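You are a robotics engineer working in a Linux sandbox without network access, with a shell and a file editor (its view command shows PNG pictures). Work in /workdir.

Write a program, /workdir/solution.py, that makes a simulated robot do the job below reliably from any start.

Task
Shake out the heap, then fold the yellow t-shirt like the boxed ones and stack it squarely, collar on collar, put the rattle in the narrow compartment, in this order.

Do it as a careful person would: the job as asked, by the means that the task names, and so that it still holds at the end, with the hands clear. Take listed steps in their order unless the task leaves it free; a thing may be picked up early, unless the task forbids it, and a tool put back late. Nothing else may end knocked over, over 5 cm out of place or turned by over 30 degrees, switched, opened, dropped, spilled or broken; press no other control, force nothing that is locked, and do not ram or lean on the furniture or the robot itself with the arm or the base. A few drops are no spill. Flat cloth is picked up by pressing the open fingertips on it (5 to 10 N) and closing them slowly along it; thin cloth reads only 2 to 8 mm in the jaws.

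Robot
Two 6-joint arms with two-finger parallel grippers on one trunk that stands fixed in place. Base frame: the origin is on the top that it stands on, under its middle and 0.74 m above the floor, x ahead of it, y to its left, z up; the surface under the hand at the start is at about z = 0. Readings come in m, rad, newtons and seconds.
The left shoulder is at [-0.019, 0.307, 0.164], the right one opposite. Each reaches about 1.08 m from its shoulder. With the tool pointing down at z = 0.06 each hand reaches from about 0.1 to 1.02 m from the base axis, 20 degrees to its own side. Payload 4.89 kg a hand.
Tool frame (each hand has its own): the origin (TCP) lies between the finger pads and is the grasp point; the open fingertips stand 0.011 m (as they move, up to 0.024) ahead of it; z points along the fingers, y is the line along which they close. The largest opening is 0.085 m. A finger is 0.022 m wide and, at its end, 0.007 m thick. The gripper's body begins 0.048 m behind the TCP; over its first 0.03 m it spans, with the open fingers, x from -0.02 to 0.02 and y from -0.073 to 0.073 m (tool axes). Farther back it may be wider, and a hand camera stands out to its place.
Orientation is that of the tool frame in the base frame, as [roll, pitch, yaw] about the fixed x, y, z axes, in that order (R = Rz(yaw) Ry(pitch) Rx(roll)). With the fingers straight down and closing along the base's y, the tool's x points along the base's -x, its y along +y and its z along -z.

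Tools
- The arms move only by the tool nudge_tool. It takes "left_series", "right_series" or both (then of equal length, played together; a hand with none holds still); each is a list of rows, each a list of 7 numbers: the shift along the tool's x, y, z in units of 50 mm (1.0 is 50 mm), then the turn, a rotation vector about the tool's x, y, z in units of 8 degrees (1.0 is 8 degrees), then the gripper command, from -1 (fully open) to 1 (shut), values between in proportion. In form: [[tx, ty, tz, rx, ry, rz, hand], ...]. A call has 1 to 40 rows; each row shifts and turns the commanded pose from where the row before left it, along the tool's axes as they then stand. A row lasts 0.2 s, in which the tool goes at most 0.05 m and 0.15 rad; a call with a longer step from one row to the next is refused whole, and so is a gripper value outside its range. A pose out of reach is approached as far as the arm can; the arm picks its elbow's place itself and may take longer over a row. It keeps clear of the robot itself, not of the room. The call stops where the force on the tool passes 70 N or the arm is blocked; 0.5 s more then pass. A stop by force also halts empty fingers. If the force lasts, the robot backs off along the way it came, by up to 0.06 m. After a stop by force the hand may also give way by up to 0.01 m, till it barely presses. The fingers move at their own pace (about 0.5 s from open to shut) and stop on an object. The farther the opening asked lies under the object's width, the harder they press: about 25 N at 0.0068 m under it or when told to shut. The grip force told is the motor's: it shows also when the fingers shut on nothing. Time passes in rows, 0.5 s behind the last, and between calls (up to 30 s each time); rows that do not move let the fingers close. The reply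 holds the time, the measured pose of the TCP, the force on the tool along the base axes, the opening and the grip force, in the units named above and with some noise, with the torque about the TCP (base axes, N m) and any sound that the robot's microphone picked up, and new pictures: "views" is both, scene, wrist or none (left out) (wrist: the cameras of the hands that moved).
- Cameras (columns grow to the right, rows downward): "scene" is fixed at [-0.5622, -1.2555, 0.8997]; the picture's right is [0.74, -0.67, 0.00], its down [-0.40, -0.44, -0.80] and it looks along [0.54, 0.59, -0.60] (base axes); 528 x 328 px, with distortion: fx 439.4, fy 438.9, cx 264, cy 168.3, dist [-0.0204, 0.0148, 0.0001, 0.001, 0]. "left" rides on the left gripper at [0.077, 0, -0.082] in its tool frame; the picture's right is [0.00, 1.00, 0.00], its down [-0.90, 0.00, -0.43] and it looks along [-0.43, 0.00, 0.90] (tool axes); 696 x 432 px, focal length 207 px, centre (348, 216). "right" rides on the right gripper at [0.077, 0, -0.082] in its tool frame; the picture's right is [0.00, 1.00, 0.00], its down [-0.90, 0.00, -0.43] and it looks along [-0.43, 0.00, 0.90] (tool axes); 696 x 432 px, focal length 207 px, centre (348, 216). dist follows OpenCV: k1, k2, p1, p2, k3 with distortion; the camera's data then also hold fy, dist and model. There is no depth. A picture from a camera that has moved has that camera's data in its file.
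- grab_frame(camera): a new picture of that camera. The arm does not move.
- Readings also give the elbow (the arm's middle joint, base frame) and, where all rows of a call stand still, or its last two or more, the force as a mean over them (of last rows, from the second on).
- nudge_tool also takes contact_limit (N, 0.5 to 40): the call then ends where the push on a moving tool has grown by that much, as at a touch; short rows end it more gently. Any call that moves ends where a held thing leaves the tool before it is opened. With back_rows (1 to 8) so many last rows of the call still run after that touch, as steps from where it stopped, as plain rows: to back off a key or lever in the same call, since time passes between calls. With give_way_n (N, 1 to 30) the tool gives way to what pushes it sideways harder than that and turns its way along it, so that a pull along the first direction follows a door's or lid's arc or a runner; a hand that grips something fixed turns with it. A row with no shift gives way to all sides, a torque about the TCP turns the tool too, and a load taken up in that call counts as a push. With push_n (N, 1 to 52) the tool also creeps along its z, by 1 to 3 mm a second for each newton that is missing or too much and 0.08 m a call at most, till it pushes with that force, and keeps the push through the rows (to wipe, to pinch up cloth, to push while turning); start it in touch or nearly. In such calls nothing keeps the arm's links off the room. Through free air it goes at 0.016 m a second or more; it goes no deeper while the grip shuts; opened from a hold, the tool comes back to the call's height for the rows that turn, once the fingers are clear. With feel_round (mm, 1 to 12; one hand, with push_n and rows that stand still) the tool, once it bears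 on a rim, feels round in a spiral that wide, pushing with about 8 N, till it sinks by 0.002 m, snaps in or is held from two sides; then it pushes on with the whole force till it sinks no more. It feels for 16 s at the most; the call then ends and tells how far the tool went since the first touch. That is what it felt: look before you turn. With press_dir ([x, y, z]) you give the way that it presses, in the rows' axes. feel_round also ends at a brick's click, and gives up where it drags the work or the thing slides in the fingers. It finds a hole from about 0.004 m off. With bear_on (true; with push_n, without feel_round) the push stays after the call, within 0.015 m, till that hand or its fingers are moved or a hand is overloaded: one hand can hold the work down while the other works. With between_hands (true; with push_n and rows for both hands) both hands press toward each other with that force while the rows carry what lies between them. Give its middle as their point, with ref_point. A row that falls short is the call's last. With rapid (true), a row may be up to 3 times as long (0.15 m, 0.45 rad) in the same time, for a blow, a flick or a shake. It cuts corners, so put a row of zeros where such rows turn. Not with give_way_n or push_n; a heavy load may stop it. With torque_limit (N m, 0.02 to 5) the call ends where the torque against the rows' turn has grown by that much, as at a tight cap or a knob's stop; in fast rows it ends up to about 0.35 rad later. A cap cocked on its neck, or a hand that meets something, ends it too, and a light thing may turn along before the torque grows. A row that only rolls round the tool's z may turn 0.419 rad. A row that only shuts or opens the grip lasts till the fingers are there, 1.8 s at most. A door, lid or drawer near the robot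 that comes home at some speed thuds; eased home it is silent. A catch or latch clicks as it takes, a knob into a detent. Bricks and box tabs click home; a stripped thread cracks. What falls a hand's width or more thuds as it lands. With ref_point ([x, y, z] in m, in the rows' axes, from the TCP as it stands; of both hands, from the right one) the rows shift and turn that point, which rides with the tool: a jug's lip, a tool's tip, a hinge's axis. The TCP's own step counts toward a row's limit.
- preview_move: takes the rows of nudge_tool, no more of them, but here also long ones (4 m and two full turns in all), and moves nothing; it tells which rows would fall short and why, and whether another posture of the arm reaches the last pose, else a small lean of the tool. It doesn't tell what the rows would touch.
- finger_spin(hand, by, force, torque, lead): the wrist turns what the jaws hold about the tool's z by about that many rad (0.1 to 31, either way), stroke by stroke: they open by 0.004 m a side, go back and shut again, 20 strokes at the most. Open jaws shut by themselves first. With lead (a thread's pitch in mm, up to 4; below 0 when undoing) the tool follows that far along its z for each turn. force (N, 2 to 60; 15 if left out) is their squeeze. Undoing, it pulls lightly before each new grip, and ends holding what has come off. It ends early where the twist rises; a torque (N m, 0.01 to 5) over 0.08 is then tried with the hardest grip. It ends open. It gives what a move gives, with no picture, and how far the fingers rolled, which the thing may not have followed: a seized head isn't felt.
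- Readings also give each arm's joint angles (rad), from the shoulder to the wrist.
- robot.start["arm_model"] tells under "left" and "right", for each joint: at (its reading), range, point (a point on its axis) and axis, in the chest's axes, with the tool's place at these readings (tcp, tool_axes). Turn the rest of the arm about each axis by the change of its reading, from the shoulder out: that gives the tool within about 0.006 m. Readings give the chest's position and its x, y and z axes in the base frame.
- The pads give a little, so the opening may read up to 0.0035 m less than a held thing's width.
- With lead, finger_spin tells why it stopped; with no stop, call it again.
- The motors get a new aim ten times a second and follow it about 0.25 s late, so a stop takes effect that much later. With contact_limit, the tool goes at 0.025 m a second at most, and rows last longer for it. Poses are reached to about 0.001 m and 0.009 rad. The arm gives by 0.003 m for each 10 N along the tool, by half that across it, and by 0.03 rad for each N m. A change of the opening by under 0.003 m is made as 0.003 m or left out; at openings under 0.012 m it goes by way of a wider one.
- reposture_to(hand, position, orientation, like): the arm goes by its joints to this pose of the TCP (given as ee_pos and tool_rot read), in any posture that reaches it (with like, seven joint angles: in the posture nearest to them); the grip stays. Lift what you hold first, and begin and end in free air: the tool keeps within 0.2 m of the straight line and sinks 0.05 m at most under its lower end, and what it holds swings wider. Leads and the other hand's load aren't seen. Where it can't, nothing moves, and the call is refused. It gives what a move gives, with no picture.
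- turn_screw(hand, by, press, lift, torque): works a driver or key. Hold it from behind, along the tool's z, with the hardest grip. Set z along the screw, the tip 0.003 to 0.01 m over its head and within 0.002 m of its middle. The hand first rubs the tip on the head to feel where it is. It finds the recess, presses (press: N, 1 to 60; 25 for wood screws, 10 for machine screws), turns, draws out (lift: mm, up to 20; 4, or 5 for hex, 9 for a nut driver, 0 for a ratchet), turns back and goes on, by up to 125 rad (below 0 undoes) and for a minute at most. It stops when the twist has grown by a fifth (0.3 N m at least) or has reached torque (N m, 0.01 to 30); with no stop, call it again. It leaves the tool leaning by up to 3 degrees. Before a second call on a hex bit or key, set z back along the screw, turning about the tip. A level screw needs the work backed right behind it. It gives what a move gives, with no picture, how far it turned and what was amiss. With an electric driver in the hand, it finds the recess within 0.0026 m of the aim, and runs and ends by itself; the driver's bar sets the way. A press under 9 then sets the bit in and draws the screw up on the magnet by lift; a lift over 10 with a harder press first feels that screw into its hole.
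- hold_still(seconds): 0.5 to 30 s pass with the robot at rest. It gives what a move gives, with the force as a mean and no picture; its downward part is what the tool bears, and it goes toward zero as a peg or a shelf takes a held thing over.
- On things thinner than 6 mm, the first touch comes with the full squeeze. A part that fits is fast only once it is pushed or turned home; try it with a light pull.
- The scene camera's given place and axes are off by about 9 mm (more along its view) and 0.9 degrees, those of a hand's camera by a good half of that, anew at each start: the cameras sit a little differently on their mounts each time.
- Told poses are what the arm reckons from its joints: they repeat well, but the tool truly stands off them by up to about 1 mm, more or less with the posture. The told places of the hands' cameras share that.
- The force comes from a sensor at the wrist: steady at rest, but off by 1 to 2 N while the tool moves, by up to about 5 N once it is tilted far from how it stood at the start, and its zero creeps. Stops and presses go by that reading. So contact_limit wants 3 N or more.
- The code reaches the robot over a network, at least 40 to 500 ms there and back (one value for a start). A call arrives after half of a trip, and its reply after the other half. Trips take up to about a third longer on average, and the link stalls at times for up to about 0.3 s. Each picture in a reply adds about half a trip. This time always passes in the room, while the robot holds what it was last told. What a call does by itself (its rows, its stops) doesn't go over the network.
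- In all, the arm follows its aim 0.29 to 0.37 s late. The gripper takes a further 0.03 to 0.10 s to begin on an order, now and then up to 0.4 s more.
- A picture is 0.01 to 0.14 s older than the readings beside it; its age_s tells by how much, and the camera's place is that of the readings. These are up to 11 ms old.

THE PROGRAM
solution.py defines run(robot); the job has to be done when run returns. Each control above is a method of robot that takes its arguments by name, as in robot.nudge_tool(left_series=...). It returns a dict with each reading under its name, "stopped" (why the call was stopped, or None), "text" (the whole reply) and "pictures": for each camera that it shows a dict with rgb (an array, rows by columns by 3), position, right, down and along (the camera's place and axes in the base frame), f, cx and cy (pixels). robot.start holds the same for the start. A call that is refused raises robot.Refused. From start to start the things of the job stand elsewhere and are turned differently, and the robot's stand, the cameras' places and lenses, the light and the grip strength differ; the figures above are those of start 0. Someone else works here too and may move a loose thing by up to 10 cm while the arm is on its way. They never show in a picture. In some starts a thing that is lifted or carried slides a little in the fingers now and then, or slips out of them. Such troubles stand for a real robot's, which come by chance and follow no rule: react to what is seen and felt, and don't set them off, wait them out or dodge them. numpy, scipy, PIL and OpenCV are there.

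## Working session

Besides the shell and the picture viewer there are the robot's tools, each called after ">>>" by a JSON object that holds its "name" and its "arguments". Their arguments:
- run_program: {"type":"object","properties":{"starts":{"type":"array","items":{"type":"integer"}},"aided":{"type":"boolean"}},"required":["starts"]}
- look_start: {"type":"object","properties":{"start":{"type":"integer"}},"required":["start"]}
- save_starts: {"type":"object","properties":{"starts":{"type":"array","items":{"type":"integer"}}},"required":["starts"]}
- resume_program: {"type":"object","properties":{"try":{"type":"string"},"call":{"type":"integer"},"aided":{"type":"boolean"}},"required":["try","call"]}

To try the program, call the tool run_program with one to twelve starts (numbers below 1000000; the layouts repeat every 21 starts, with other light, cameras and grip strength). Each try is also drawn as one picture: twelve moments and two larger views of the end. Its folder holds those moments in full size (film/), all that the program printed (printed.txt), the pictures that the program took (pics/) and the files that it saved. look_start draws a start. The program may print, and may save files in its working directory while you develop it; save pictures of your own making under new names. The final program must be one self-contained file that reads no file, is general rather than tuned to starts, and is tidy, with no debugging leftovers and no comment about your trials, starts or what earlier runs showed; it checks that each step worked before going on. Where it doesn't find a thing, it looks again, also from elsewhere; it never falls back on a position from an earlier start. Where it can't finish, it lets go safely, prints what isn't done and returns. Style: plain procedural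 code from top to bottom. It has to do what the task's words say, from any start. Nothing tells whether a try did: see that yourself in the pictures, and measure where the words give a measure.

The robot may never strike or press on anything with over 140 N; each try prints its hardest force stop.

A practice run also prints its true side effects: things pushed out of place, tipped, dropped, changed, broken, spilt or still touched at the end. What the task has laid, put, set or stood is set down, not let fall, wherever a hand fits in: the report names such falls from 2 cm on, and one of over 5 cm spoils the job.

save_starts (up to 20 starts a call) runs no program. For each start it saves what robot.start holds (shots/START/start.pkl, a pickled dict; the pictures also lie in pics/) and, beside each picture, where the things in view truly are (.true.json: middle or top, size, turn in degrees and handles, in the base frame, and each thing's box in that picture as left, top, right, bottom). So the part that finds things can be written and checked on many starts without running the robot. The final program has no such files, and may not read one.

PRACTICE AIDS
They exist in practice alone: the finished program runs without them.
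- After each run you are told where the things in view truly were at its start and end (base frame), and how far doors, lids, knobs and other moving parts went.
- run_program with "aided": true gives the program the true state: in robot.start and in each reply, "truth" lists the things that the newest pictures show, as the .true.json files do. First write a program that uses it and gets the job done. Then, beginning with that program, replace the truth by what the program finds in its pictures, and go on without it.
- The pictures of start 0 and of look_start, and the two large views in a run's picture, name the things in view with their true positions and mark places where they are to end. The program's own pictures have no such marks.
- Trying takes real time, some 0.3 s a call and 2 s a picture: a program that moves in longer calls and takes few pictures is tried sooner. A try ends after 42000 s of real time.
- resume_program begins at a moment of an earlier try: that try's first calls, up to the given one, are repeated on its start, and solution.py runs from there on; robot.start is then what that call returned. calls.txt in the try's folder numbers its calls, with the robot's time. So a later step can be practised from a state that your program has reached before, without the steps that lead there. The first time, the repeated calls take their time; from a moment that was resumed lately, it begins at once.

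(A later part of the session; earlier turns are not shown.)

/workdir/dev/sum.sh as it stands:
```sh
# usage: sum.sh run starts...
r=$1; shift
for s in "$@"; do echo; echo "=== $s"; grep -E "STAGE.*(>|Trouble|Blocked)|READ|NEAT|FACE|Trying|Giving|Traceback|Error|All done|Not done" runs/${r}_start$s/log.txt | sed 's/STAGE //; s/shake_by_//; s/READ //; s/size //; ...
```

>>> {"name": "run_program", "arguments": {"starts": [315,316,321,322,326,327,329,330,331,332,333,334], "aided": true}}

```text
start 315: the program ran to its end; ended at 334 s after 126 calls; force stops 2, the hardest at 85 N; side effects: none; picture: runs/023_start315/film.png
truly, at the start (base frame, m): yellow t-shirt middle [0.573, -0.659, 0.028], its own corners (two of the hem, then the upper outer ends) [[0.508, -0.649, 0.002], [0.547, -0.732, 0.002], [0.581, -0.755, 0.001], [0.519, -0.583, 0.001]], the middle of its top edge [0.674, -0.667, 0.002], 20% lying open; rattle middle [0.109, -0.004, 0.016], turned -118.0 degrees; narrow compartment top [0.045, -0.776, 0.004], turned -90.0 degrees; folded red t-shirt middle [0.218, -0.779, 0.035], turned -90.0 degrees; light switch rocker middle [0.734, -0.9, 0.403], turned to 7.0 degrees (shut -7.0, open 7.0); folded green t-shirt middle [0.225, -0.778, 0.014], turned -91.0 degrees
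truly, at the end (base frame, m): yellow t-shirt middle [0.208, -0.782, 0.061], its own corners (two of the hem, then the upper outer ends) [[0.304, -0.702, 0.053], [0.302, -0.829, 0.052], [0.234, -0.827, 0.066], [0.215, -0.738, 0.066]], the middle of its top edge [0.317, -0.79, 0.048], 26% lying open; rattle middle [0.042, -0.764, 0.02], turned 90.0 degrees; narrow compartment top [0.045, -0.776, 0.004], turned -90.0 degrees; folded red t-shirt middle [0.215, -0.779, 0.035], turned -90.0 degrees; folded green t-shirt middle [0.224, -0.778, 0.014], turned -91.0 degrees
truly, parts that move: light switch rocker turns from -7 (shut) to 7 (open) degrees: 7 at the start, 7 to 7 on the way, 7 at the end

start 316: the program ran to its end; ended at 436 s after 118 calls; force stops 0; side effects: none; picture: runs/023_start316/film.png
truly, at the start (base frame, m): yellow t-shirt middle [0.552, -0.71, 0.028], its own corners (two of the hem, then the upper outer ends) [[0.496, -0.676, 0.002], [0.5, -0.767, 0.002], [0.522, -0.802, 0.001], [0.532, -0.619, 0.001]], the middle of its top edge [0.642, -0.757, 0.002], 20% lying open; rattle middle [0.03, 0.112, 0.016], turned -144.0 degrees; narrow compartment top [0.007, -0.677, 0.004], turned -100.0 degrees; folded red t-shirt middle [0.177, -0.708, 0.035], turned -99.0 degrees; folded green t-shirt middle [0.184, -0.714, 0.014], turned -100.0 degrees; keepsake box middle [0.142, -0.7, 0.015], turned -100.0 degrees; light switch rocker middle [0.684, -0.85, 0.403], turned to 7.0 degrees (shut -7.0, open 7.0)
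truly, at the end (base frame, m): yellow t-shirt middle [0.362, -0.003, 0.014], its own corners (two of the hem, then the upper outer ends) [[0.372, 0.055, 0.008], [0.429, 0.14, 0.002], [0.34, 0.013, 0.001], [0.308, -0.204, 0.006]], the middle of its top edge [0.381, -0.168, 0.002], 35% lying open; rattle middle [0.03, 0.112, 0.016], turned -144.0 degrees; narrow compartment top [0.007, -0.677, 0.004], turned -100.0 degrees; folded red t-shirt middle [0.177, -0.708, 0.035], turned -99.0 degrees; folded green t-shirt middle [0.184, -0.714, 0.014], turned -100.0 degrees; keepsake box middle [0.142, -0.7, 0.015], turned -100.0 degrees
truly, parts that move: light switch rocker turns from -7 (shut) to 7 (open) degrees: 7 at the start, 7 to 7 on the way, 7 at the end

start 321: the program ran to its end; ended at 432 s after 170 calls; force stops 0; side effects: none; picture: runs/023_start321/film.png
truly, at the start (base frame, m): yellow t-shirt middle [0.483, -0.837, 0.028], its own corners (two of the hem, then the upper outer ends) [[0.417, -0.841, 0.002], [0.473, -0.914, 0.002], [0.51, -0.93, 0.001], [0.414, -0.774, 0.001]], the middle of its top edge [0.584, -0.824, 0.002], 20% lying open; rattle middle [0.006, -0.093, 0.016], turned 16.0 degrees; narrow compartment top [0.037, -0.811, 0.004], turned -83.0 degrees
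truly, at the end (base frame, m): yellow t-shirt middle [0.2, -0.799, 0.058], its own corners (two of the hem, then the upper outer ends) [[0.281, -0.73, 0.052], [0.308, -0.862, 0.053], [0.214, -0.837, 0.061], [0.239, -0.787, 0.05]], the middle of its top edge [0.314, -0.788, 0.047], 30% lying open; rattle middle [0.039, -0.793, 0.02], turned 97.0 degrees; narrow compartment top [0.037, -0.811, 0.004], turned -83.0 degrees
truly, parts that move: light switch rocker turns from -7 (shut) to 7 (open) degrees: 7 at the start, 7 to 7 on the way, 7 at the end

start 322: the program ran to its end; ended at 410 s after 108 calls; force stops 0; side effects: none; picture: runs/023_start322/film.png
truly, at the start (base frame, m): yellow t-shirt middle [0.504, -0.647, 0.028], its own corners (two of the hem, then the upper outer ends) [[0.439, -0.64, 0.002], [0.481, -0.721, 0.002], [0.515, -0.743, 0.001], [0.447, -0.573, 0.001]], the middle of its top edge [0.606, -0.651, 0.002], 20% lying open; rattle middle [0.013, 0.085, 0.016], turned 178.0 degrees; narrow compartment top [-0.011, -0.714, 0.004], turned -77.0 degrees; folded red t-shirt middle [0.158, -0.677, 0.035], turned -76.0 degrees; folded green t-shirt middle [0.166, -0.668, 0.014], turned -78.0 degrees; keepsake box middle [0.123, -0.683, 0.015], turned -77.0 degrees
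truly, at the end (base frame, m): yellow t-shirt middle [0.35, -0.026, 0.018], its own corners (two of the hem, then the upper outer ends) [[0.334, -0.002, 0.001], [0.368, 0.143, 0.002], [0.229, 0.105, 0.022], [0.423, -0.281, 0.003]], the middle of its top edge [0.374, -0.07, 0.003], 37% lying open; rattle middle [0.013, 0.085, 0.016], turned 178.0 degrees; narrow compartment top [-0.011, -0.714, 0.004], turned -77.0 degrees; folded red t-shirt middle [0.158, -0.677, 0.035], turned -76.0 degrees; folded green t-shirt middle [0.166, -0.668, 0.014], turned -78.0 degrees; keepsake box middle [0.123, -0.683, 0.015], turned -77.0 degrees
truly, parts that move: light switch rocker turns from -7 (shut) to 7 (open) degrees: 7 at the start, 7 to 7 on the way, 7 at the end

start 326: the program ran to its end; ended at 413 s after 148 calls; force stops 0; side effects: none; picture: runs/023_start326/film.png
truly, at the start (base frame, m): yellow t-shirt middle [0.544, -0.576, 0.028], its own corners (two of the hem, then the upper outer ends) [[0.487, -0.543, 0.002], [0.494, -0.635, 0.002], [0.517, -0.668, 0.001], [0.521, -0.485, 0.001]], the middle of its top edge [0.636, -0.619, 0.002], 20% lying open; rattle middle [0.045, 0.112, 0.016], turned 24.0 degrees; narrow compartment top [0.049, -0.659, 0.004], turned -88.0 degrees; folded red t-shirt middle [0.221, -0.654, 0.035], turned -87.0 degrees; folded green t-shirt middle [0.231, -0.651, 0.014], turned -88.0 degrees; keepsake box middle [0.186, -0.654, 0.015], turned -88.0 degrees
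truly, at the end (base frame, m): yellow t-shirt middle [0.358, -0.082, 0.016], its own corners (two of the hem, then the upper outer ends) [[0.277, 0.052, 0.001], [0.266, 0.121, 0.015], [0.428, -0.149, 0.004], [0.349, -0.128, 0.001]], the middle of its top edge [0.427, -0.278, 0.005], 32% lying open; rattle middle [0.045, 0.112, 0.016], turned 24.0 degrees; narrow compartment top [0.049, -0.659, 0.004], turned -88.0 degrees; folded red t-shirt middle [0.22, -0.655, 0.035], turned -86.0 degrees; folded green t-shirt middle [0.231, -0.651, 0.014], turned -88.0 degrees; keepsake box middle [0.186, -0.654, 0.015], turned -88.0 degrees

start 327: the program ran to its end; ended at 468 s after 169 calls; force stops 0; side effects: none; picture: runs/023_start327/film.png
truly, at the start (base frame, m): yellow t-shirt middle [0.544, -0.663, 0.028], its own corners (two of the hem, then the upper outer ends) [[0.493, -0.622, 0.002], [0.485, -0.713, 0.002], [0.502, -0.75, 0.001], [0.536, -0.57, 0.001]], the middle of its top edge [0.627, -0.721, 0.002], 20% lying open; rattle middle [0.083, -0.029, 0.016], turned -88.0 degrees; narrow compartment top [0.03, -0.743, 0.004], turned -98.0 degrees; folded red t-shirt middle [0.201, -0.768, 0.035], turned -97.0 degrees
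truly, at the end (base frame, m): yellow t-shirt middle [0.189, -0.756, 0.058], its own corners (two of the hem, then the upper outer ends) [[0.276, -0.686, 0.051], [0.284, -0.8, 0.055], [0.199, -0.764, 0.051], [0.245, -0.684, 0.058]], the middle of its top edge [0.307, -0.783, 0.047], 30% lying open; rattle middle [0.035, -0.732, 0.02], turned 83.0 degrees; narrow compartment top [0.03, -0.743, 0.004], turned -98.0 degrees; folded red t-shirt middle [0.2, -0.768, 0.035], turned -97.0 degrees; folded green t-shirt middle [0.207, -0.773, 0.014], turned -98.0 degrees
truly, parts that move: light switch rocker turns from -7 (shut) to 7 (open) degrees: 7 at the start, 7 to 7 on the way, 7 at the end

start 329: the program ran to its end; ended at 539 s after 192 calls; force stops 0; side effects: none; picture: runs/023_start329/film.png
truly, at the start (base frame, m): yellow t-shirt middle [0.511, -0.773, 0.028], its own corners (two of the hem, then the upper outer ends) [[0.454, -0.741, 0.002], [0.461, -0.832, 0.002], [0.484, -0.866, 0.001], [0.488, -0.683, 0.001]], the middle of its top edge [0.603, -0.817, 0.002], 20% lying open; rattle middle [0.105, 0.062, 0.016], turned -84.0 degrees; narrow compartment top [0.057, -0.673, 0.004], turned -100.0 degrees; folded red t-shirt middle [0.226, -0.705, 0.035], turned -99.0 degrees; folded green t-shirt middle [0.233, -0.711, 0.014], turned -101.0 degrees; keepsake box middle [0.192, -0.697, 0.015], turned -100.0 degrees
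truly, at the end (base frame, m): yellow t-shirt middle [0.212, -0.705, 0.061], its own corners (two of the hem, then the upper outer ends) [[0.293, -0.656, 0.053], [0.277, -0.756, 0.054], [0.219, -0.737, 0.058], [0.247, -0.745, 0.074]], the middle of its top edge [0.328, -0.721, 0.047], 29% lying open; rattle middle [0.105, 0.062, 0.016], turned -84.0 degrees; narrow compartment top [0.057, -0.673, 0.004], turned -100.0 degrees; folded red t-shirt middle [0.225, -0.705, 0.035], turned -99.0 degrees; folded green t-shirt middle [0.232, -0.711, 0.014], turned -101.0 degrees; keepsake box middle [0.192, -0.697, 0.015], turned -100.0 degrees
truly, parts that move: light switch rocker turns from -7 (shut) to 7 (open) degrees: 7 at the start, 7 to 7 on the way, 7 at the end

start 330: the program ran to its end; ended at 410 s after 150 calls; force stops 0; side effects: none; picture: runs/023_start330/film.png
truly, at the start (base frame, m): yellow t-shirt middle [0.586, -0.601, 0.028], its own corners (two of the hem, then the upper outer ends) [[0.522, -0.588, 0.002], [0.556, -0.672, 0.002], [0.589, -0.697, 0.001], [0.536, -0.522, 0.001]], the middle of its top edge [0.687, -0.613, 0.002], 20% lying open; rattle middle [0.05, 0.136, 0.016], turned -124.0 degrees; narrow compartment top [0.099, -0.651, 0.004], turned -95.0 degrees
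truly, at the end (base frame, m): yellow t-shirt middle [0.354, -0.034, 0.016], its own corners (two of the hem, then the upper outer ends) [[0.462, -0.03, 0.012], [0.44, -0.268, 0.002], [0.38, -0.017, 0.001], [0.275, -0.029, 0.002]], the middle of its top edge [0.338, 0.147, 0.002], 45% lying open; rattle middle [0.05, 0.136, 0.016], turned -124.0 degrees; narrow compartment top [0.099, -0.651, 0.004], turned -95.0 degrees; folded red t-shirt middle [0.269, -0.669, 0.035], turned -94.0 degrees; folded green t-shirt middle [0.277, -0.672, 0.014], turned -96.0 degrees; keepsake box middle [0.236, -0.664, 0.015], turned -95.0 degrees
truly, parts that move: light switch rocker turns from -7 (shut) to 7 (open) degrees: 7 at the start, 7 to 7 on the way, 7 at the end

start 331: the program ran to its end; ended at 500 s after 162 calls; force stops 0; side effects: none; picture: runs/023_start331/film.png
truly, at the start (base frame, m): yellow t-shirt middle [0.605, -0.745, 0.028], its own corners (two of the hem, then the upper outer ends) [[0.543, -0.725, 0.002], [0.569, -0.813, 0.002], [0.599, -0.841, 0.001], [0.563, -0.661, 0.001]], the middle of its top edge [0.704, -0.768, 0.002], 20% lying open; rattle middle [0.105, -0.037, 0.016], turned 77.0 degrees; narrow compartment top [0.097, -0.65, 0.004], turned -99.0 degrees
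truly, at the end (base frame, m): yellow t-shirt middle [0.52, -0.045, 0.015], its own corners (two of the hem, then the upper outer ends) [[0.584, 0.012, 0.002], [0.545, -0.133, 0.002], [0.595, -0.086, 0.001], [0.534, 0.007, 0.022]], the middle of its top edge [0.644, -0.031, 0.002], 31% lying open; rattle middle [0.105, -0.037, 0.016], turned 77.0 degrees; narrow compartment top [0.097, -0.65, 0.004], turned -99.0 degrees; folded red t-shirt middle [0.268, -0.678, 0.035], turned -98.0 degrees; folded green t-shirt middle [0.274, -0.684, 0.014], turned -99.0 degrees; keepsake box middle [0.233, -0.67, 0.015], turned -99.0 degrees
truly, parts that move: light switch rocker turns from -7 (shut) to 7 (open) degrees: 7 at the start, 7 to 7 on the way, 7 at the end

start 332: the program ran to its end; ended at 421 s after 156 calls; force stops 0; side effects: none; picture: runs/023_start332/film.png
truly, at the start (base frame, m): yellow t-shirt middle [0.589, -0.648, 0.028], its own corners (two of the hem, then the upper outer ends) [[0.523, -0.653, 0.002], [0.58, -0.725, 0.002], [0.618, -0.74, 0.001], [0.519, -0.586, 0.001]], the middle of its top edge [0.689, -0.633, 0.002], 21% lying open; rattle middle [0.096, 0.118, 0.016], turned 56.0 degrees; narrow compartment top [0.035, -0.664, 0.004], turned -87.0 degrees; folded red t-shirt middle [0.208, -0.657, 0.035], turned -86.0 degrees; folded green t-shirt middle [0.217, -0.653, 0.014], turned -88.0 degrees; keepsake box middle [0.172, -0.657, 0.015], turned -87.0 degrees
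truly, at the end (base frame, m): yellow t-shirt middle [0.352, -0.044, 0.014], its own corners (two of the hem, then the upper outer ends) [[0.425, -0.104, 0.002], [0.435, -0.286, 0.006], [0.396, -0.045, 0.006], [0.246, 0.049, 0.002]], the middle of its top edge [0.371, 0.122, 0.002], 43% lying open; rattle middle [0.096, 0.118, 0.016], turned 56.0 degrees; narrow compartment top [0.035, -0.664, 0.004], turned -87.0 degrees; folded red t-shirt middle [0.208, -0.657, 0.035], turned -86.0 degrees; folded green t-shirt middle [0.217, -0.653, 0.014], turned -88.0 degrees; keepsake box middle [0.172, -0.657, 0.015], turned -87.0 degrees

start 333: the program ran to its end; ended at 307 s after 123 calls; force stops 0; side effects: none; picture: runs/023_start333/film.png
truly, at the start (base frame, m): yellow t-shirt middle [0.588, -0.674, 0.028], its own corners (two of the hem, then the upper outer ends) [[0.531, -0.643, 0.002], [0.54, -0.734, 0.002], [0.564, -0.767, 0.001], [0.563, -0.584, 0.001]], the middle of its top edge [0.682, -0.715, 0.002], 20% lying open; rattle middle [0.103, 0.037, 0.016], turned -86.0 degrees; narrow compartment top [0.103, -0.742, 0.004], turned -97.0 degrees; light switch rocker middle [0.734, -0.9, 0.403], turned to 7.0 degrees (shut -7.0, open 7.0); folded red t-shirt middle [0.274, -0.767, 0.035], turned -97.0 degrees; folded green t-shirt middle [0.281, -0.771, 0.014], turned -98.0 degrees
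truly, at the end (base frame, m): yellow t-shirt middle [0.255, -0.769, 0.06], its own corners (two of the hem, then the upper outer ends) [[0.355, -0.733, 0.054], [0.338, -0.816, 0.056], [0.259, -0.787, 0.056], [0.293, -0.71, 0.055]], the middle of its top edge [0.366, -0.799, 0.047], 28% lying open; rattle middle [0.104, -0.733, 0.02], turned 83.0 degrees; narrow compartment top [0.103, -0.742, 0.004], turned -97.0 degrees; folded red t-shirt middle [0.273, -0.766, 0.035], turned -97.0 degrees; folded green t-shirt middle [0.28, -0.771, 0.014], turned -98.0 degrees; keepsake box middle [0.239, -0.76, 0.015], turned -97.0 degrees
truly, parts that move: light switch rocker turns from -7 (shut) to 7 (open) degrees: 7 at the start, 7 to 7 on the way, 7 at the end

start 334: the program ran to its end; ended at 507 s after 159 calls; force stops 0; side effects: none; picture: runs/023_start334/film.png
truly, at the start (base frame, m): yellow t-shirt middle [0.575, -0.588, 0.028], its own corners (two of the hem, then the upper outer ends) [[0.523, -0.548, 0.002], [0.517, -0.64, 0.002], [0.535, -0.676, 0.001], [0.564, -0.495, 0.001]], the middle of its top edge [0.66, -0.644, 0.002], 20% lying open; rattle middle [0.104, 0.077, 0.016], turned 118.0 degrees; narrow compartment top [0.014, -0.669, 0.004], turned -87.0 degrees; folded red t-shirt middle [0.187, -0.661, 0.035], turned -86.0 degrees; folded green t-shirt middle [0.196, -0.656, 0.014], turned -87.0 degrees; keepsake box middle [0.151, -0.661, 0.015], turned -87.0 degrees
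truly, at the end (base frame, m): yellow t-shirt middle [0.175, -0.649, 0.06], its own corners (two of the hem, then the upper outer ends) [[0.26, -0.583, 0.047], [0.259, -0.701, 0.051], [0.217, -0.614, 0.054], [0.151, -0.615, 0.054]], the middle of its top edge [0.303, -0.634, 0.047], 30% lying open; rattle middle [0.104, 0.077, 0.016], turned 118.0 degrees; narrow compartment top [0.014, -0.669, 0.004], turned -87.0 degrees; folded red t-shirt middle [0.187, -0.661, 0.035], turned -86.0 degrees; folded green t-shirt middle [0.196, -0.656, 0.014], turned -87.0 degrees; keepsake box middle [0.151, -0.661, 0.015], turned -87.0 degrees
```

```bash
cd /workdir; sh dev/sum.sh 023 315 316 321 322 326 327 | cut -c1-175
```

```text
=== 315
t=11 shake_out p003 0.030 0.48 b col .8/.9 sho .3/.4 sle .1/.0 cuf .0/.0 sid .0/.0 hem .0/.0  
t=11 one_end p004 0.050 0.79 b col .6/.7 sho 1.0/.8 sle .6/.0 cuf .6/.0 sid .0/.0 hem .0/.0  
t=36 far_ends p005 0.053 0.72 b col .2/.2 sho .9/1.0 sle 1.0/.5 cuf .3/.1 sid .0/.0 hem .0/.0  
t=59 one_end p006 0.050 0.58 b col .5/.9 sho .8/.1 sle 1.0/.0 cuf .1/.0 sid .0/.0 hem .0/.0  
t=83 far_ends p007 0.097 1.36 b col 1.0/.9 sho .7/.8 sle .9/.9 cuf .4/.7 sid .0/.8 hem .0/.0  
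t=107 shoulders p008 0.131 1.18 b col .0/.0 sho .6/.0 sle .6/.7 cuf .5/.8 sid 1.0/.9 hem .9/.9  HEM
t=126 hem t=133 < hem Trouble a move ended early: stopped in row 2 (right hand): the force on the tool passed its limit at 85 N (the readings are from after the stop); the com
Trying again: a move ended early: stopped in row 2 (right hand): the force on the tool passed its limit at 85 N (the readings are from after the stop); the commanded pose is n
t=133 set_down p009 0.133 1.13 b col .0/.0 sho .7/.0 sle .7/.7 cuf .5/.7 sid .9/.8 hem .8/.9  HEM
t=139 hem t=146 < hem Trouble a move ended early: stopped in row 3 (right hand): the force on the tool passed its limit at 82 N (the readings are from after the stop); the com
Trying again: a move ended early: stopped in row 3 (right hand): the force on the tool passed its limit at 82 N (the readings are from after the stop); the commanded pose is n
t=146 set_down p010 0.133 1.09 b col .0/.0 sho .8/.0 sle .7/.7 cuf .5/.7 sid .7/.8 hem .5/.9  HEM
t=151 hem p011 0.133 1.14 b col .8/.9 sho 1.0/1.0 sle .4/.4 cuf .2/.0 sid .7/.6 hem .2/.1 FLAT HEM
t=173 fold_side t=189 fold_side t=204 fold_hem NEAT p013 True [ 0.652 -0.034] [-1.    -0.009] length=0.424 width=0.171 want 0.418 0.179 out 0.004 0.009
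t=220 turn_over NEAT p014 True [ 0.649 -0.033] [-1.    -0.017] length=0.21 width=0.168 want 0.217 0.185 out 0.006 0.001
NEAT p015 True [ 0.254 -0.053] [0.995 0.101] length=0.214 width=0.174 want 0.225 0.185 out 0.003 0.003
FACE True 0.0026 [0.142 0.004]
NEAT p017 True [ 0.254 -0.052] [0.995 0.104] length=0.214 width=0.173 want 0.225 0.185 out 0.003 0.002
t=250 tow t=273 see_stack NEAT p018 True [ 0.325 -0.785] [-1.    -0.002] length=0.224 width=0.173 want 0.225 0.185 out 0.006 0.001
FACE True 0.0024 [0.149 0.001]
t=277 put_rattle_away t=329 set_down All done.

=== 316
t=12 shake_out p004 0.030 0.47 b col .8/.9 sho .3/.5 sle .1/.0 cuf .0/.0 sid .0/.0 hem .0/.0  
t=12 one_end p005 0.056 0.72 b col .7/.8 sho 1.0/.7 sle .4/.3 cuf .1/.0 sid .0/.0 hem .0/.0  
t=36 far_ends t=36 < far_ends Blocked no clear way to take hold of the cloth
t=36 one_end p006 0.049 0.74 b col .5/1.0 sho 1.0/.7 sle 1.0/.0 cuf .1/.0 sid .1/.0 hem .0/.0  
t=69 far_ends t=69 < far_ends Blocked no clear way to take hold of the cloth
t=69 one_end p007 0.057 0.77 b col .9/.8 sho 1.0/.5 sle .7/.0 cuf .0/.2 sid .0/.0 hem .0/.0  
t=99 far_ends t=99 < far_ends Blocked no clear way to take hold of the cloth
t=99 one_end p008 0.057 0.75 b col .4/.2 sho 1.0/.6 sle .6/.6 cuf .0/.7 sid .0/.0 hem .0/.0  
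t=128 far_ends t=128 < far_ends Blocked no clear way to take hold of the cloth
t=128 one_end p009 0.048 0.68 b col .2/.5 sho .9/1.0 sle .4/.7 cuf .0/.1 sid .0/.0 hem .0/.0  
t=158 far_ends t=158 < far_ends Blocked no clear way to take hold of the cloth
t=158 one_end p010 0.050 0.70 b col .4/.9 sho .8/.6 sle .1/.3 cuf .0/.7 sid .0/.0 hem .0/.0  
t=188 far_ends t=188 < far_ends Blocked no clear way to take hold of the cloth
t=188 one_end p011 0.049 0.83 b col 1.0/.6 sho 1.0/.9 sle .3/.8 cuf .0/.0 sid .0/.0 hem .0/.0  
t=216 far_ends t=216 < far_ends Blocked no clear way to take hold of the cloth
t=216 one_end p012 0.046 0.60 b col .4/.8 sho .8/.0 sle .0/.6 cuf .0/.6 sid .0/.0 hem .0/.0  
t=249 far_ends t=249 < far_ends Blocked no clear way to take hold of the cloth
t=249 one_end p013 0.048 0.77 b col .8/.7 sho .8/1.0 sle .0/1.0 cuf .0/.1 sid .0/.0 hem .0/.0  
t=278 far_ends t=278 < far_ends Blocked no clear way to take hold of the cloth
t=278 one_end p014 0.045 0.68 b col .6/.9 sho .9/.4 sle .5/.3 cuf .0/.1 sid .0/.0 hem .0/.0  
t=307 far_ends t=307 < far_ends Blocked no clear way to take hold of the cloth
t=307 one_end p015 0.062 0.79 b col .3/1.0 sho .5/.9 sle .8/.2 cuf .2/.3 sid .0/.0 hem .0/.0  
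t=337 far_ends t=337 < far_ends Blocked no clear way to take hold of the cloth
t=337 one_end p016 0.063 0.67 b col .6/.2 sho 1.0/.0 sle .9/.2 cuf .4/.2 sid .0/.0 hem .0/.0  
t=367 far_ends t=367 < far_ends Blocked no clear way to take hold of the cloth
t=367 one_end p017 0.049 0.56 b col .6/1.0 sho 1.0/.1 sle .2/.0 cuf .7/.0 sid .0/.0 hem .0/.0  
t=398 far_ends t=398 < far_ends Blocked no clear way to take hold of the cloth
t=398 one_end p018 0.048 0.60 b col .0/.7 sho .9/.1 sle .9/.1 cuf .5/.0 sid .0/.0 hem .0/.0  
t=428 < shake_out Trouble the shirt would not lie flat
t=428 set_down Giving up: the shirt would not come out neat
t=431 set_down Not done: shaking out, folding and stacking the yellow t-shirt; putting the rattle in the narrow compartment

=== 321
t=10 shake_out p003 0.030 0.46 b col .8/.9 sho .3/.3 sle .1/.0 cuf .0/.0 sid .0/.0 hem .0/.0  
t=10 one_end p004 0.049 0.57 b col 1.0/.5 sho .0/1.0 sle .0/.7 cuf .0/.3 sid .0/.0 hem .0/.0  
t=32 far_ends p005 0.056 0.64 b col .8/.0 sho 1.0/.0 sle 1.0/.0 cuf 1.0/.0 sid .1/.0 hem .0/.0  
t=54 one_end p006 0.052 0.55 b col .8/.6 sho .2/.5 sle .0/.4 cuf .8/.0 sid .0/.0 hem .0/.0  
t=77 far_ends t=87 < far_ends Trouble a hand lost the cloth
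Trying again: a hand lost the cloth
t=87 set_down p007 0.044 0.74 F col .5/1.0 sho .9/.3 sle 1.0/.0 cuf .2/.0 sid .0/.0 hem .0/.0  
t=102 far_ends p008 0.069 1.03 b col .8/.8 sho .5/1.0 sle 1.0/.6 cuf .8/.0 sid .0/.0 hem .0/.0  
t=125 one_end p009 0.034 0.62 b col .0/.5 sho .0/1.0 sle .0/.9 cuf .0/.6 sid .0/.2 hem .0/.0  
t=149 one_end p010 0.045 0.65 b col .8/.7 sho .9/.1 sle .9/.0 cuf .0/.0 sid .0/.0 hem .0/.0  
t=173 far_ends p011 0.072 1.15 F col 1.0/.9 sho 1.0/1.0 sle .5/1.0 cuf .0/.7 sid .0/.2 hem .0/.0  
t=195 shoulders p012 0.127 1.10 b col .5/.0 sho .9/.5 sle .3/.9 cuf .0/.8 sid .6/.8 hem .6/.5  HEM
t=220 hem p013 0.129 1.31 b col .8/.9 sho 1.0/1.0 sle .5/.2 cuf .3/.0 sid .8/.9 hem .9/.5 FLAT HEM
t=239 shoulders p014 0.135 1.47 b col 1.0/1.0 sho 1.0/1.0 sle .5/.3 cuf .4/.0 sid .9/1.0 hem 1.0/.8 FLAT HEM
t=259 fold_side t=276 fold_side t=293 fold_hem NEAT p016 True [0.196 0.022] [ 0.98 -0.2 ] length=0.438 width=0.176 want 0.418 0.179 out 0.008 0.005
t=311 turn_over NEAT p017 True [0.196 0.016] [ 0.984 -0.18 ] length=0.223 width=0.192 want 0.217 0.185 out 0.002 0.001
NEAT p018 True [ 0.588 -0.063] [-0.978  0.207] length=0.225 width=0.191 want 0.225 0.185 out 0.007 0.002
FACE True 0.0024 [ 0.13  -0.008]
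NEAT p020 True [ 0.588 -0.063] [-0.978  0.208] length=0.225 width=0.191 want 0.225 0.185 out 0.006 0.002
t=340 tow t=364 see_stack NEAT p021 True [ 0.324 -0.782] [-0.988 -0.153] length=0.233 width=0.187 want 0.225 0.185 out 0.010 0.003
FACE True 0.0021 [ 0.148 -0.004]
t=368 put_rattle_away t=428 set_down All done.

=== 322
t=10 shake_out p003 0.030 0.48 b col .8/1.0 sho .3/.4 sle .1/.0 cuf .0/.0 sid .0/.0 hem .0/.0  
t=10 one_end p004 0.046 0.65 F col .8/.6 sho .2/1.0 sle .0/.6 cuf .0/.4 sid .0/.0 hem .0/.0  
t=31 far_ends t=31 < far_ends Blocked no clear way to take hold of the cloth
t=31 one_end p005 0.052 0.57 F col .4/.8 sho .7/.0 sle .8/.0 cuf .6/.0 sid .0/.0 hem .0/.0  
t=68 far_ends t=68 < far_ends Blocked no clear way to take hold of the cloth
t=68 one_end p006 0.050 0.75 F col .6/.5 sho .9/.9 sle .4/.0 cuf .0/.8 sid .0/.0 hem .0/.0  
t=97 far_ends t=97 < far_ends Blocked no clear way to take hold of the cloth
t=97 one_end p007 0.060 0.67 b col .8/.7 sho .3/1.0 sle .3/.4 cuf .0/.3 sid .0/.0 hem .0/.0  
t=129 far_ends t=129 < far_ends Blocked no clear way to take hold of the cloth
t=129 one_end p008 0.056 0.73 b col .7/.8 sho .9/.1 sle .8/.0 cuf .7/.0 sid .0/.0 hem .0/.0  
t=158 far_ends t=158 < far_ends Blocked no clear way to take hold of the cloth
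t=158 one_end p009 0.056 0.77 b col .6/.7 sho 1.0/.4 sle .5/.5 cuf .0/.5 sid .0/.0 hem .0/.0  
t=188 far_ends t=188 < far_ends Blocked no clear way to take hold of the cloth
t=188 one_end p010 0.051 0.68 b col .6/.8 sho 1.0/1.0 sle .5/.0 cuf .0/.0 sid .2/.0 hem .0/.0  
t=218 far_ends t=218 < far_ends Blocked no clear way to take hold of the cloth
t=218 one_end p011 0.047 0.50 b col .8/.8 sho .3/.0 sle .7/.0 cuf .2/.0 sid .0/.0 hem .0/.0  
t=249 far_ends t=249 < far_ends Blocked no clear way to take hold of the cloth
t=249 one_end p012 0.055 0.73 b col .7/.6 sho .2/.9 sle .0/.8 cuf .0/.8 sid .0/.0 hem .0/.0  
t=278 far_ends t=278 < far_ends Blocked no clear way to take hold of the cloth
t=278 one_end p013 0.060 0.69 b col .8/.6 sho .1/.9 sle .1/.6 cuf .0/.6 sid .0/.0 hem .0/.0  
t=312 far_ends t=312 < far_ends Blocked no clear way to take hold of the cloth
t=312 one_end p014 0.060 0.56 F col .3/.8 sho .5/.1 sle 1.0/.1 cuf .0/.0 sid .0/.2 hem .0/.0  
t=341 far_ends t=341 < far_ends Blocked no clear way to take hold of the cloth
t=341 one_end p015 0.058 0.89 b col .8/.6 sho 1.0/1.0 sle .6/.5 cuf .0/.3 sid .0/.0 hem .0/.0  
t=373 far_ends t=373 < far_ends Blocked no clear way to take hold of the cloth
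t=373 one_end p016 0.051 0.62 b col .6/.8 sho 1.0/.2 sle .4/.0 cuf .7/.0 sid .1/.0 hem .0/.0  
t=402 < shake_out Trouble the shirt would not lie flat
t=402 set_down Giving up: the shirt would not come out neat
t=405 set_down Not done: shaking out, folding and stacking the yellow t-shirt; putting the rattle in the narrow compartment

=== 326
t=10 shake_out p003 0.030 0.47 b col .8/.9 sho .3/.4 sle .1/.0 cuf .0/.0 sid .0/.0 hem .0/.0  
t=10 one_end p004 0.065 0.72 b col .3/.9 sho .7/.8 sle .9/.2 cuf .1/.0 sid .0/.0 hem .0/.0  
t=34 far_ends p005 0.067 0.55 b col .2/.1 sho 1.0/.2 sle 1.0/.0 cuf .4/.2 sid .0/.0 hem .0/.0  HEM
t=57 hem p006 0.135 1.13 F col .1/.2 sho .8/1.0 sle .3/.9 cuf .1/.9 sid .8/.5 hem .7/.5  HEM
t=76 shoulders p007 0.130 0.78 b col .0/.0 sho .0/.0 sle .5/.3 cuf .7/.3 sid .3/.9 hem 1.0/1.0  HEM
t=95 hem p008 0.135 1.16 b col .5/.5 sho 1.0/1.0 sle .4/.3 cuf .4/.3 sid .6/.5 hem 1.0/.6 FLAT HEM
t=120 fold_side t=135 fold_side t=151 fold_hem NEAT p010 True [ 0.655 -0.053] [-1.     0.019] length=0.431 width=0.175 want 0.418 0.182 out 0.003 0.003
t=166 turn_over NEAT p011 True [ 0.648 -0.053] [-1.     0.015] length=0.211 width=0.168 want 0.219 0.188 out 0.004 0.001
NEAT p012 True [ 0.256 -0.051] [ 1.    -0.001] length=0.209 width=0.172 want 0.227 0.188 out 0.003 0.003
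FACE True 0.0023 [ 0.131 -0.003]
NEAT p014 True [ 0.255 -0.051] [1. 0.] length=0.211 width=0.172 want 0.227 0.188 out 0.003 0.003
t=195 tow t=219 see_stack t=223 shake_out p015 0.037 0.50 F col .0/.3 sho .0/1.0 sle .0/.9 cuf .0/.5 sid .0/.0 hem .0/.0  
t=223 one_end p016 0.049 0.56 b col .8/.5 sho .0/1.0 sle .0/.6 cuf .0/.2 sid .0/.0 hem .0/.0  
t=246 far_ends p017 0.059 0.67 b col .9/.5 sho .6/.9 sle .0/.5 cuf .0/.2 sid .0/.0 hem .0/.0  
t=270 one_end p018 0.037 0.60 b col .7/.2 sho 1.0/.0 sle 1.0/.0 cuf .3/.0 sid .0/.0 hem .0/.0  
t=294 one_end p019 0.049 0.75 F col .7/.8 sho 1.0/.7 sle .9/.0 cuf .0/.0 sid .0/.0 hem .0/.0  
t=318 far_ends p020 0.073 0.63 b col 1.0/.5 sho .1/1.0 sle .0/.4 cuf .0/.0 sid .5/.0 hem .0/.0  HEM
t=340 hem p021 0.117 0.88 F col .0/.2 sho .9/.4 sle .9/.1 cuf .8/.0 sid .8/.5 hem .0/.0  HEM
t=359 shoulders t=359 < shoulders Blocked the edge is not in the open
t=359 hem p022 0.112 0.73 b col .3/.2 sho .5/.9 sle .0/.4 cuf .0/.8 sid .1/.9 hem .0/.0  HEM
t=382 shoulders t=382 < shoulders Blocked the edge is not in the open
t=382 one_end p023 0.046 0.56 b col .8/.4 sho .0/.5 sle .0/.8 cuf .0/.6 sid .0/.0 hem .0/.0  
t=405 < shake_out Trouble the shirt would not lie flat
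t=405 set_down Giving up: the shirt would not come out neat
t=408 set_down Not done: shaking out, folding and stacking the yellow t-shirt; putting the rattle in the narrow compartment

=== 327
t=10 shake_out p003 0.030 0.47 b col .8/.9 sho .3/.4 sle .1/.0 cuf .0/.0 sid .0/.0 hem .0/.0  
t=10 one_end p004 0.052 0.64 b col .5/.8 sho .9/.0 sle .9/.0 cuf .5/.0 sid .0/.0 hem .0/.0  
t=34 far_ends p005 0.100 0.65 F col .2/.1 sho 1.0/.3 sle .9/.0 cuf .6/.3 sid .4/.0 hem .0/.0  HEM
t=57 hem p006 0.137 1.51 b col 1.0/.9 sho 1.0/1.0 sle .6/.7 cuf .0/.4 sid 1.0/.7 hem .9/.5 FLAT HEM
t=79 fold_side t=94 fold_side t=110 fold_hem NEAT p008 True [ 0.649 -0.021] [-0.999 -0.046] length=0.438 width=0.181 want 0.418 0.180 out 0.004 0.004
t=127 turn_over NEAT p009 True [ 0.652 -0.019] [-0.997 -0.071] length=0.218 width=0.185 want 0.218 0.186 out 0.004 0.002
NEAT p010 True [ 0.265 -0.038] [1.    0.019] length=0.221 width=0.196 want 0.226 0.186 out 0.005 0.004
FACE True 0.0023 [ 0.138 -0.003]
NEAT p012 True [ 0.265 -0.038] [1.    0.024] length=0.221 width=0.196 want 0.227 0.186 out 0.005 0.003
t=155 tow t=183 see_stack NEAT p013 False [ 0.317 -0.785] [-0.991  0.137] length=0.231 width=0.188 want 0.227 0.186 out 0.007 0.003
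t=187 shake_out p013 0.040 0.56 F col 1.0/1.0 sho .5/.6 sle .0/.0 cuf .0/.0 sid .0/.0 hem .0/.0  
t=187 one_end p014 0.041 0.56 b col .8/.7 sho .0/.8 sle .3/.0 cuf .6/.0 sid .0/.0 hem .0/.0  
t=213 one_end p015 0.049 0.66 b col .9/.4 sho .2/.7 sle .3/.5 cuf .6/.0 sid .0/.0 hem .0/.0  
t=236 far_ends p016 0.088 1.27 F col 1.0/1.0 sho 1.0/1.0 sle .2/1.0 cuf .0/.9 sid .0/.8 hem .0/.0  
t=259 shoulders p017 0.129 1.07 b col .6/.0 sho 1.0/.1 sle .3/.7 cuf .0/.3 sid .8/.9 hem .9/.9  HEM
t=281 hem p018 0.135 1.44 b col .5/.8 sho 1.0/1.0 sle .6/.3 cuf .7/.0 sid .9/1.0 hem 1.0/1.0 FLAT HEM
t=301 fold_side t=317 fold_side t=335 fold_hem NEAT p020 True [ 0.216 -0.015] [ 0.998 -0.059] length=0.438 width=0.175 want 0.418 0.180 out 0.004 0.006
t=351 turn_over NEAT p021 True [ 0.221 -0.02 ] [ 1.    -0.026] length=0.225 width=0.177 want 0.219 0.186 out 0.005 0.001
NEAT p022 True [ 0.635 -0.03 ] [-1.     0.011] length=0.229 width=0.184 want 0.227 0.186 out 0.008 0.002
FACE True 0.0026 [0.131 0.001]
NEAT p024 True [ 0.635 -0.029] [-1.    0.01] length=0.229 width=0.184 want 0.227 0.186 out 0.008 0.002
t=380 tow t=406 see_stack NEAT p025 True [ 0.32  -0.771] [-0.998  0.068] length=0.243 width=0.182 want 0.227 0.186 out 0.010 0.002
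FACE True 0.0024 [0.146 0.007]
t=410 put_rattle_away t=463 set_down All done.
```

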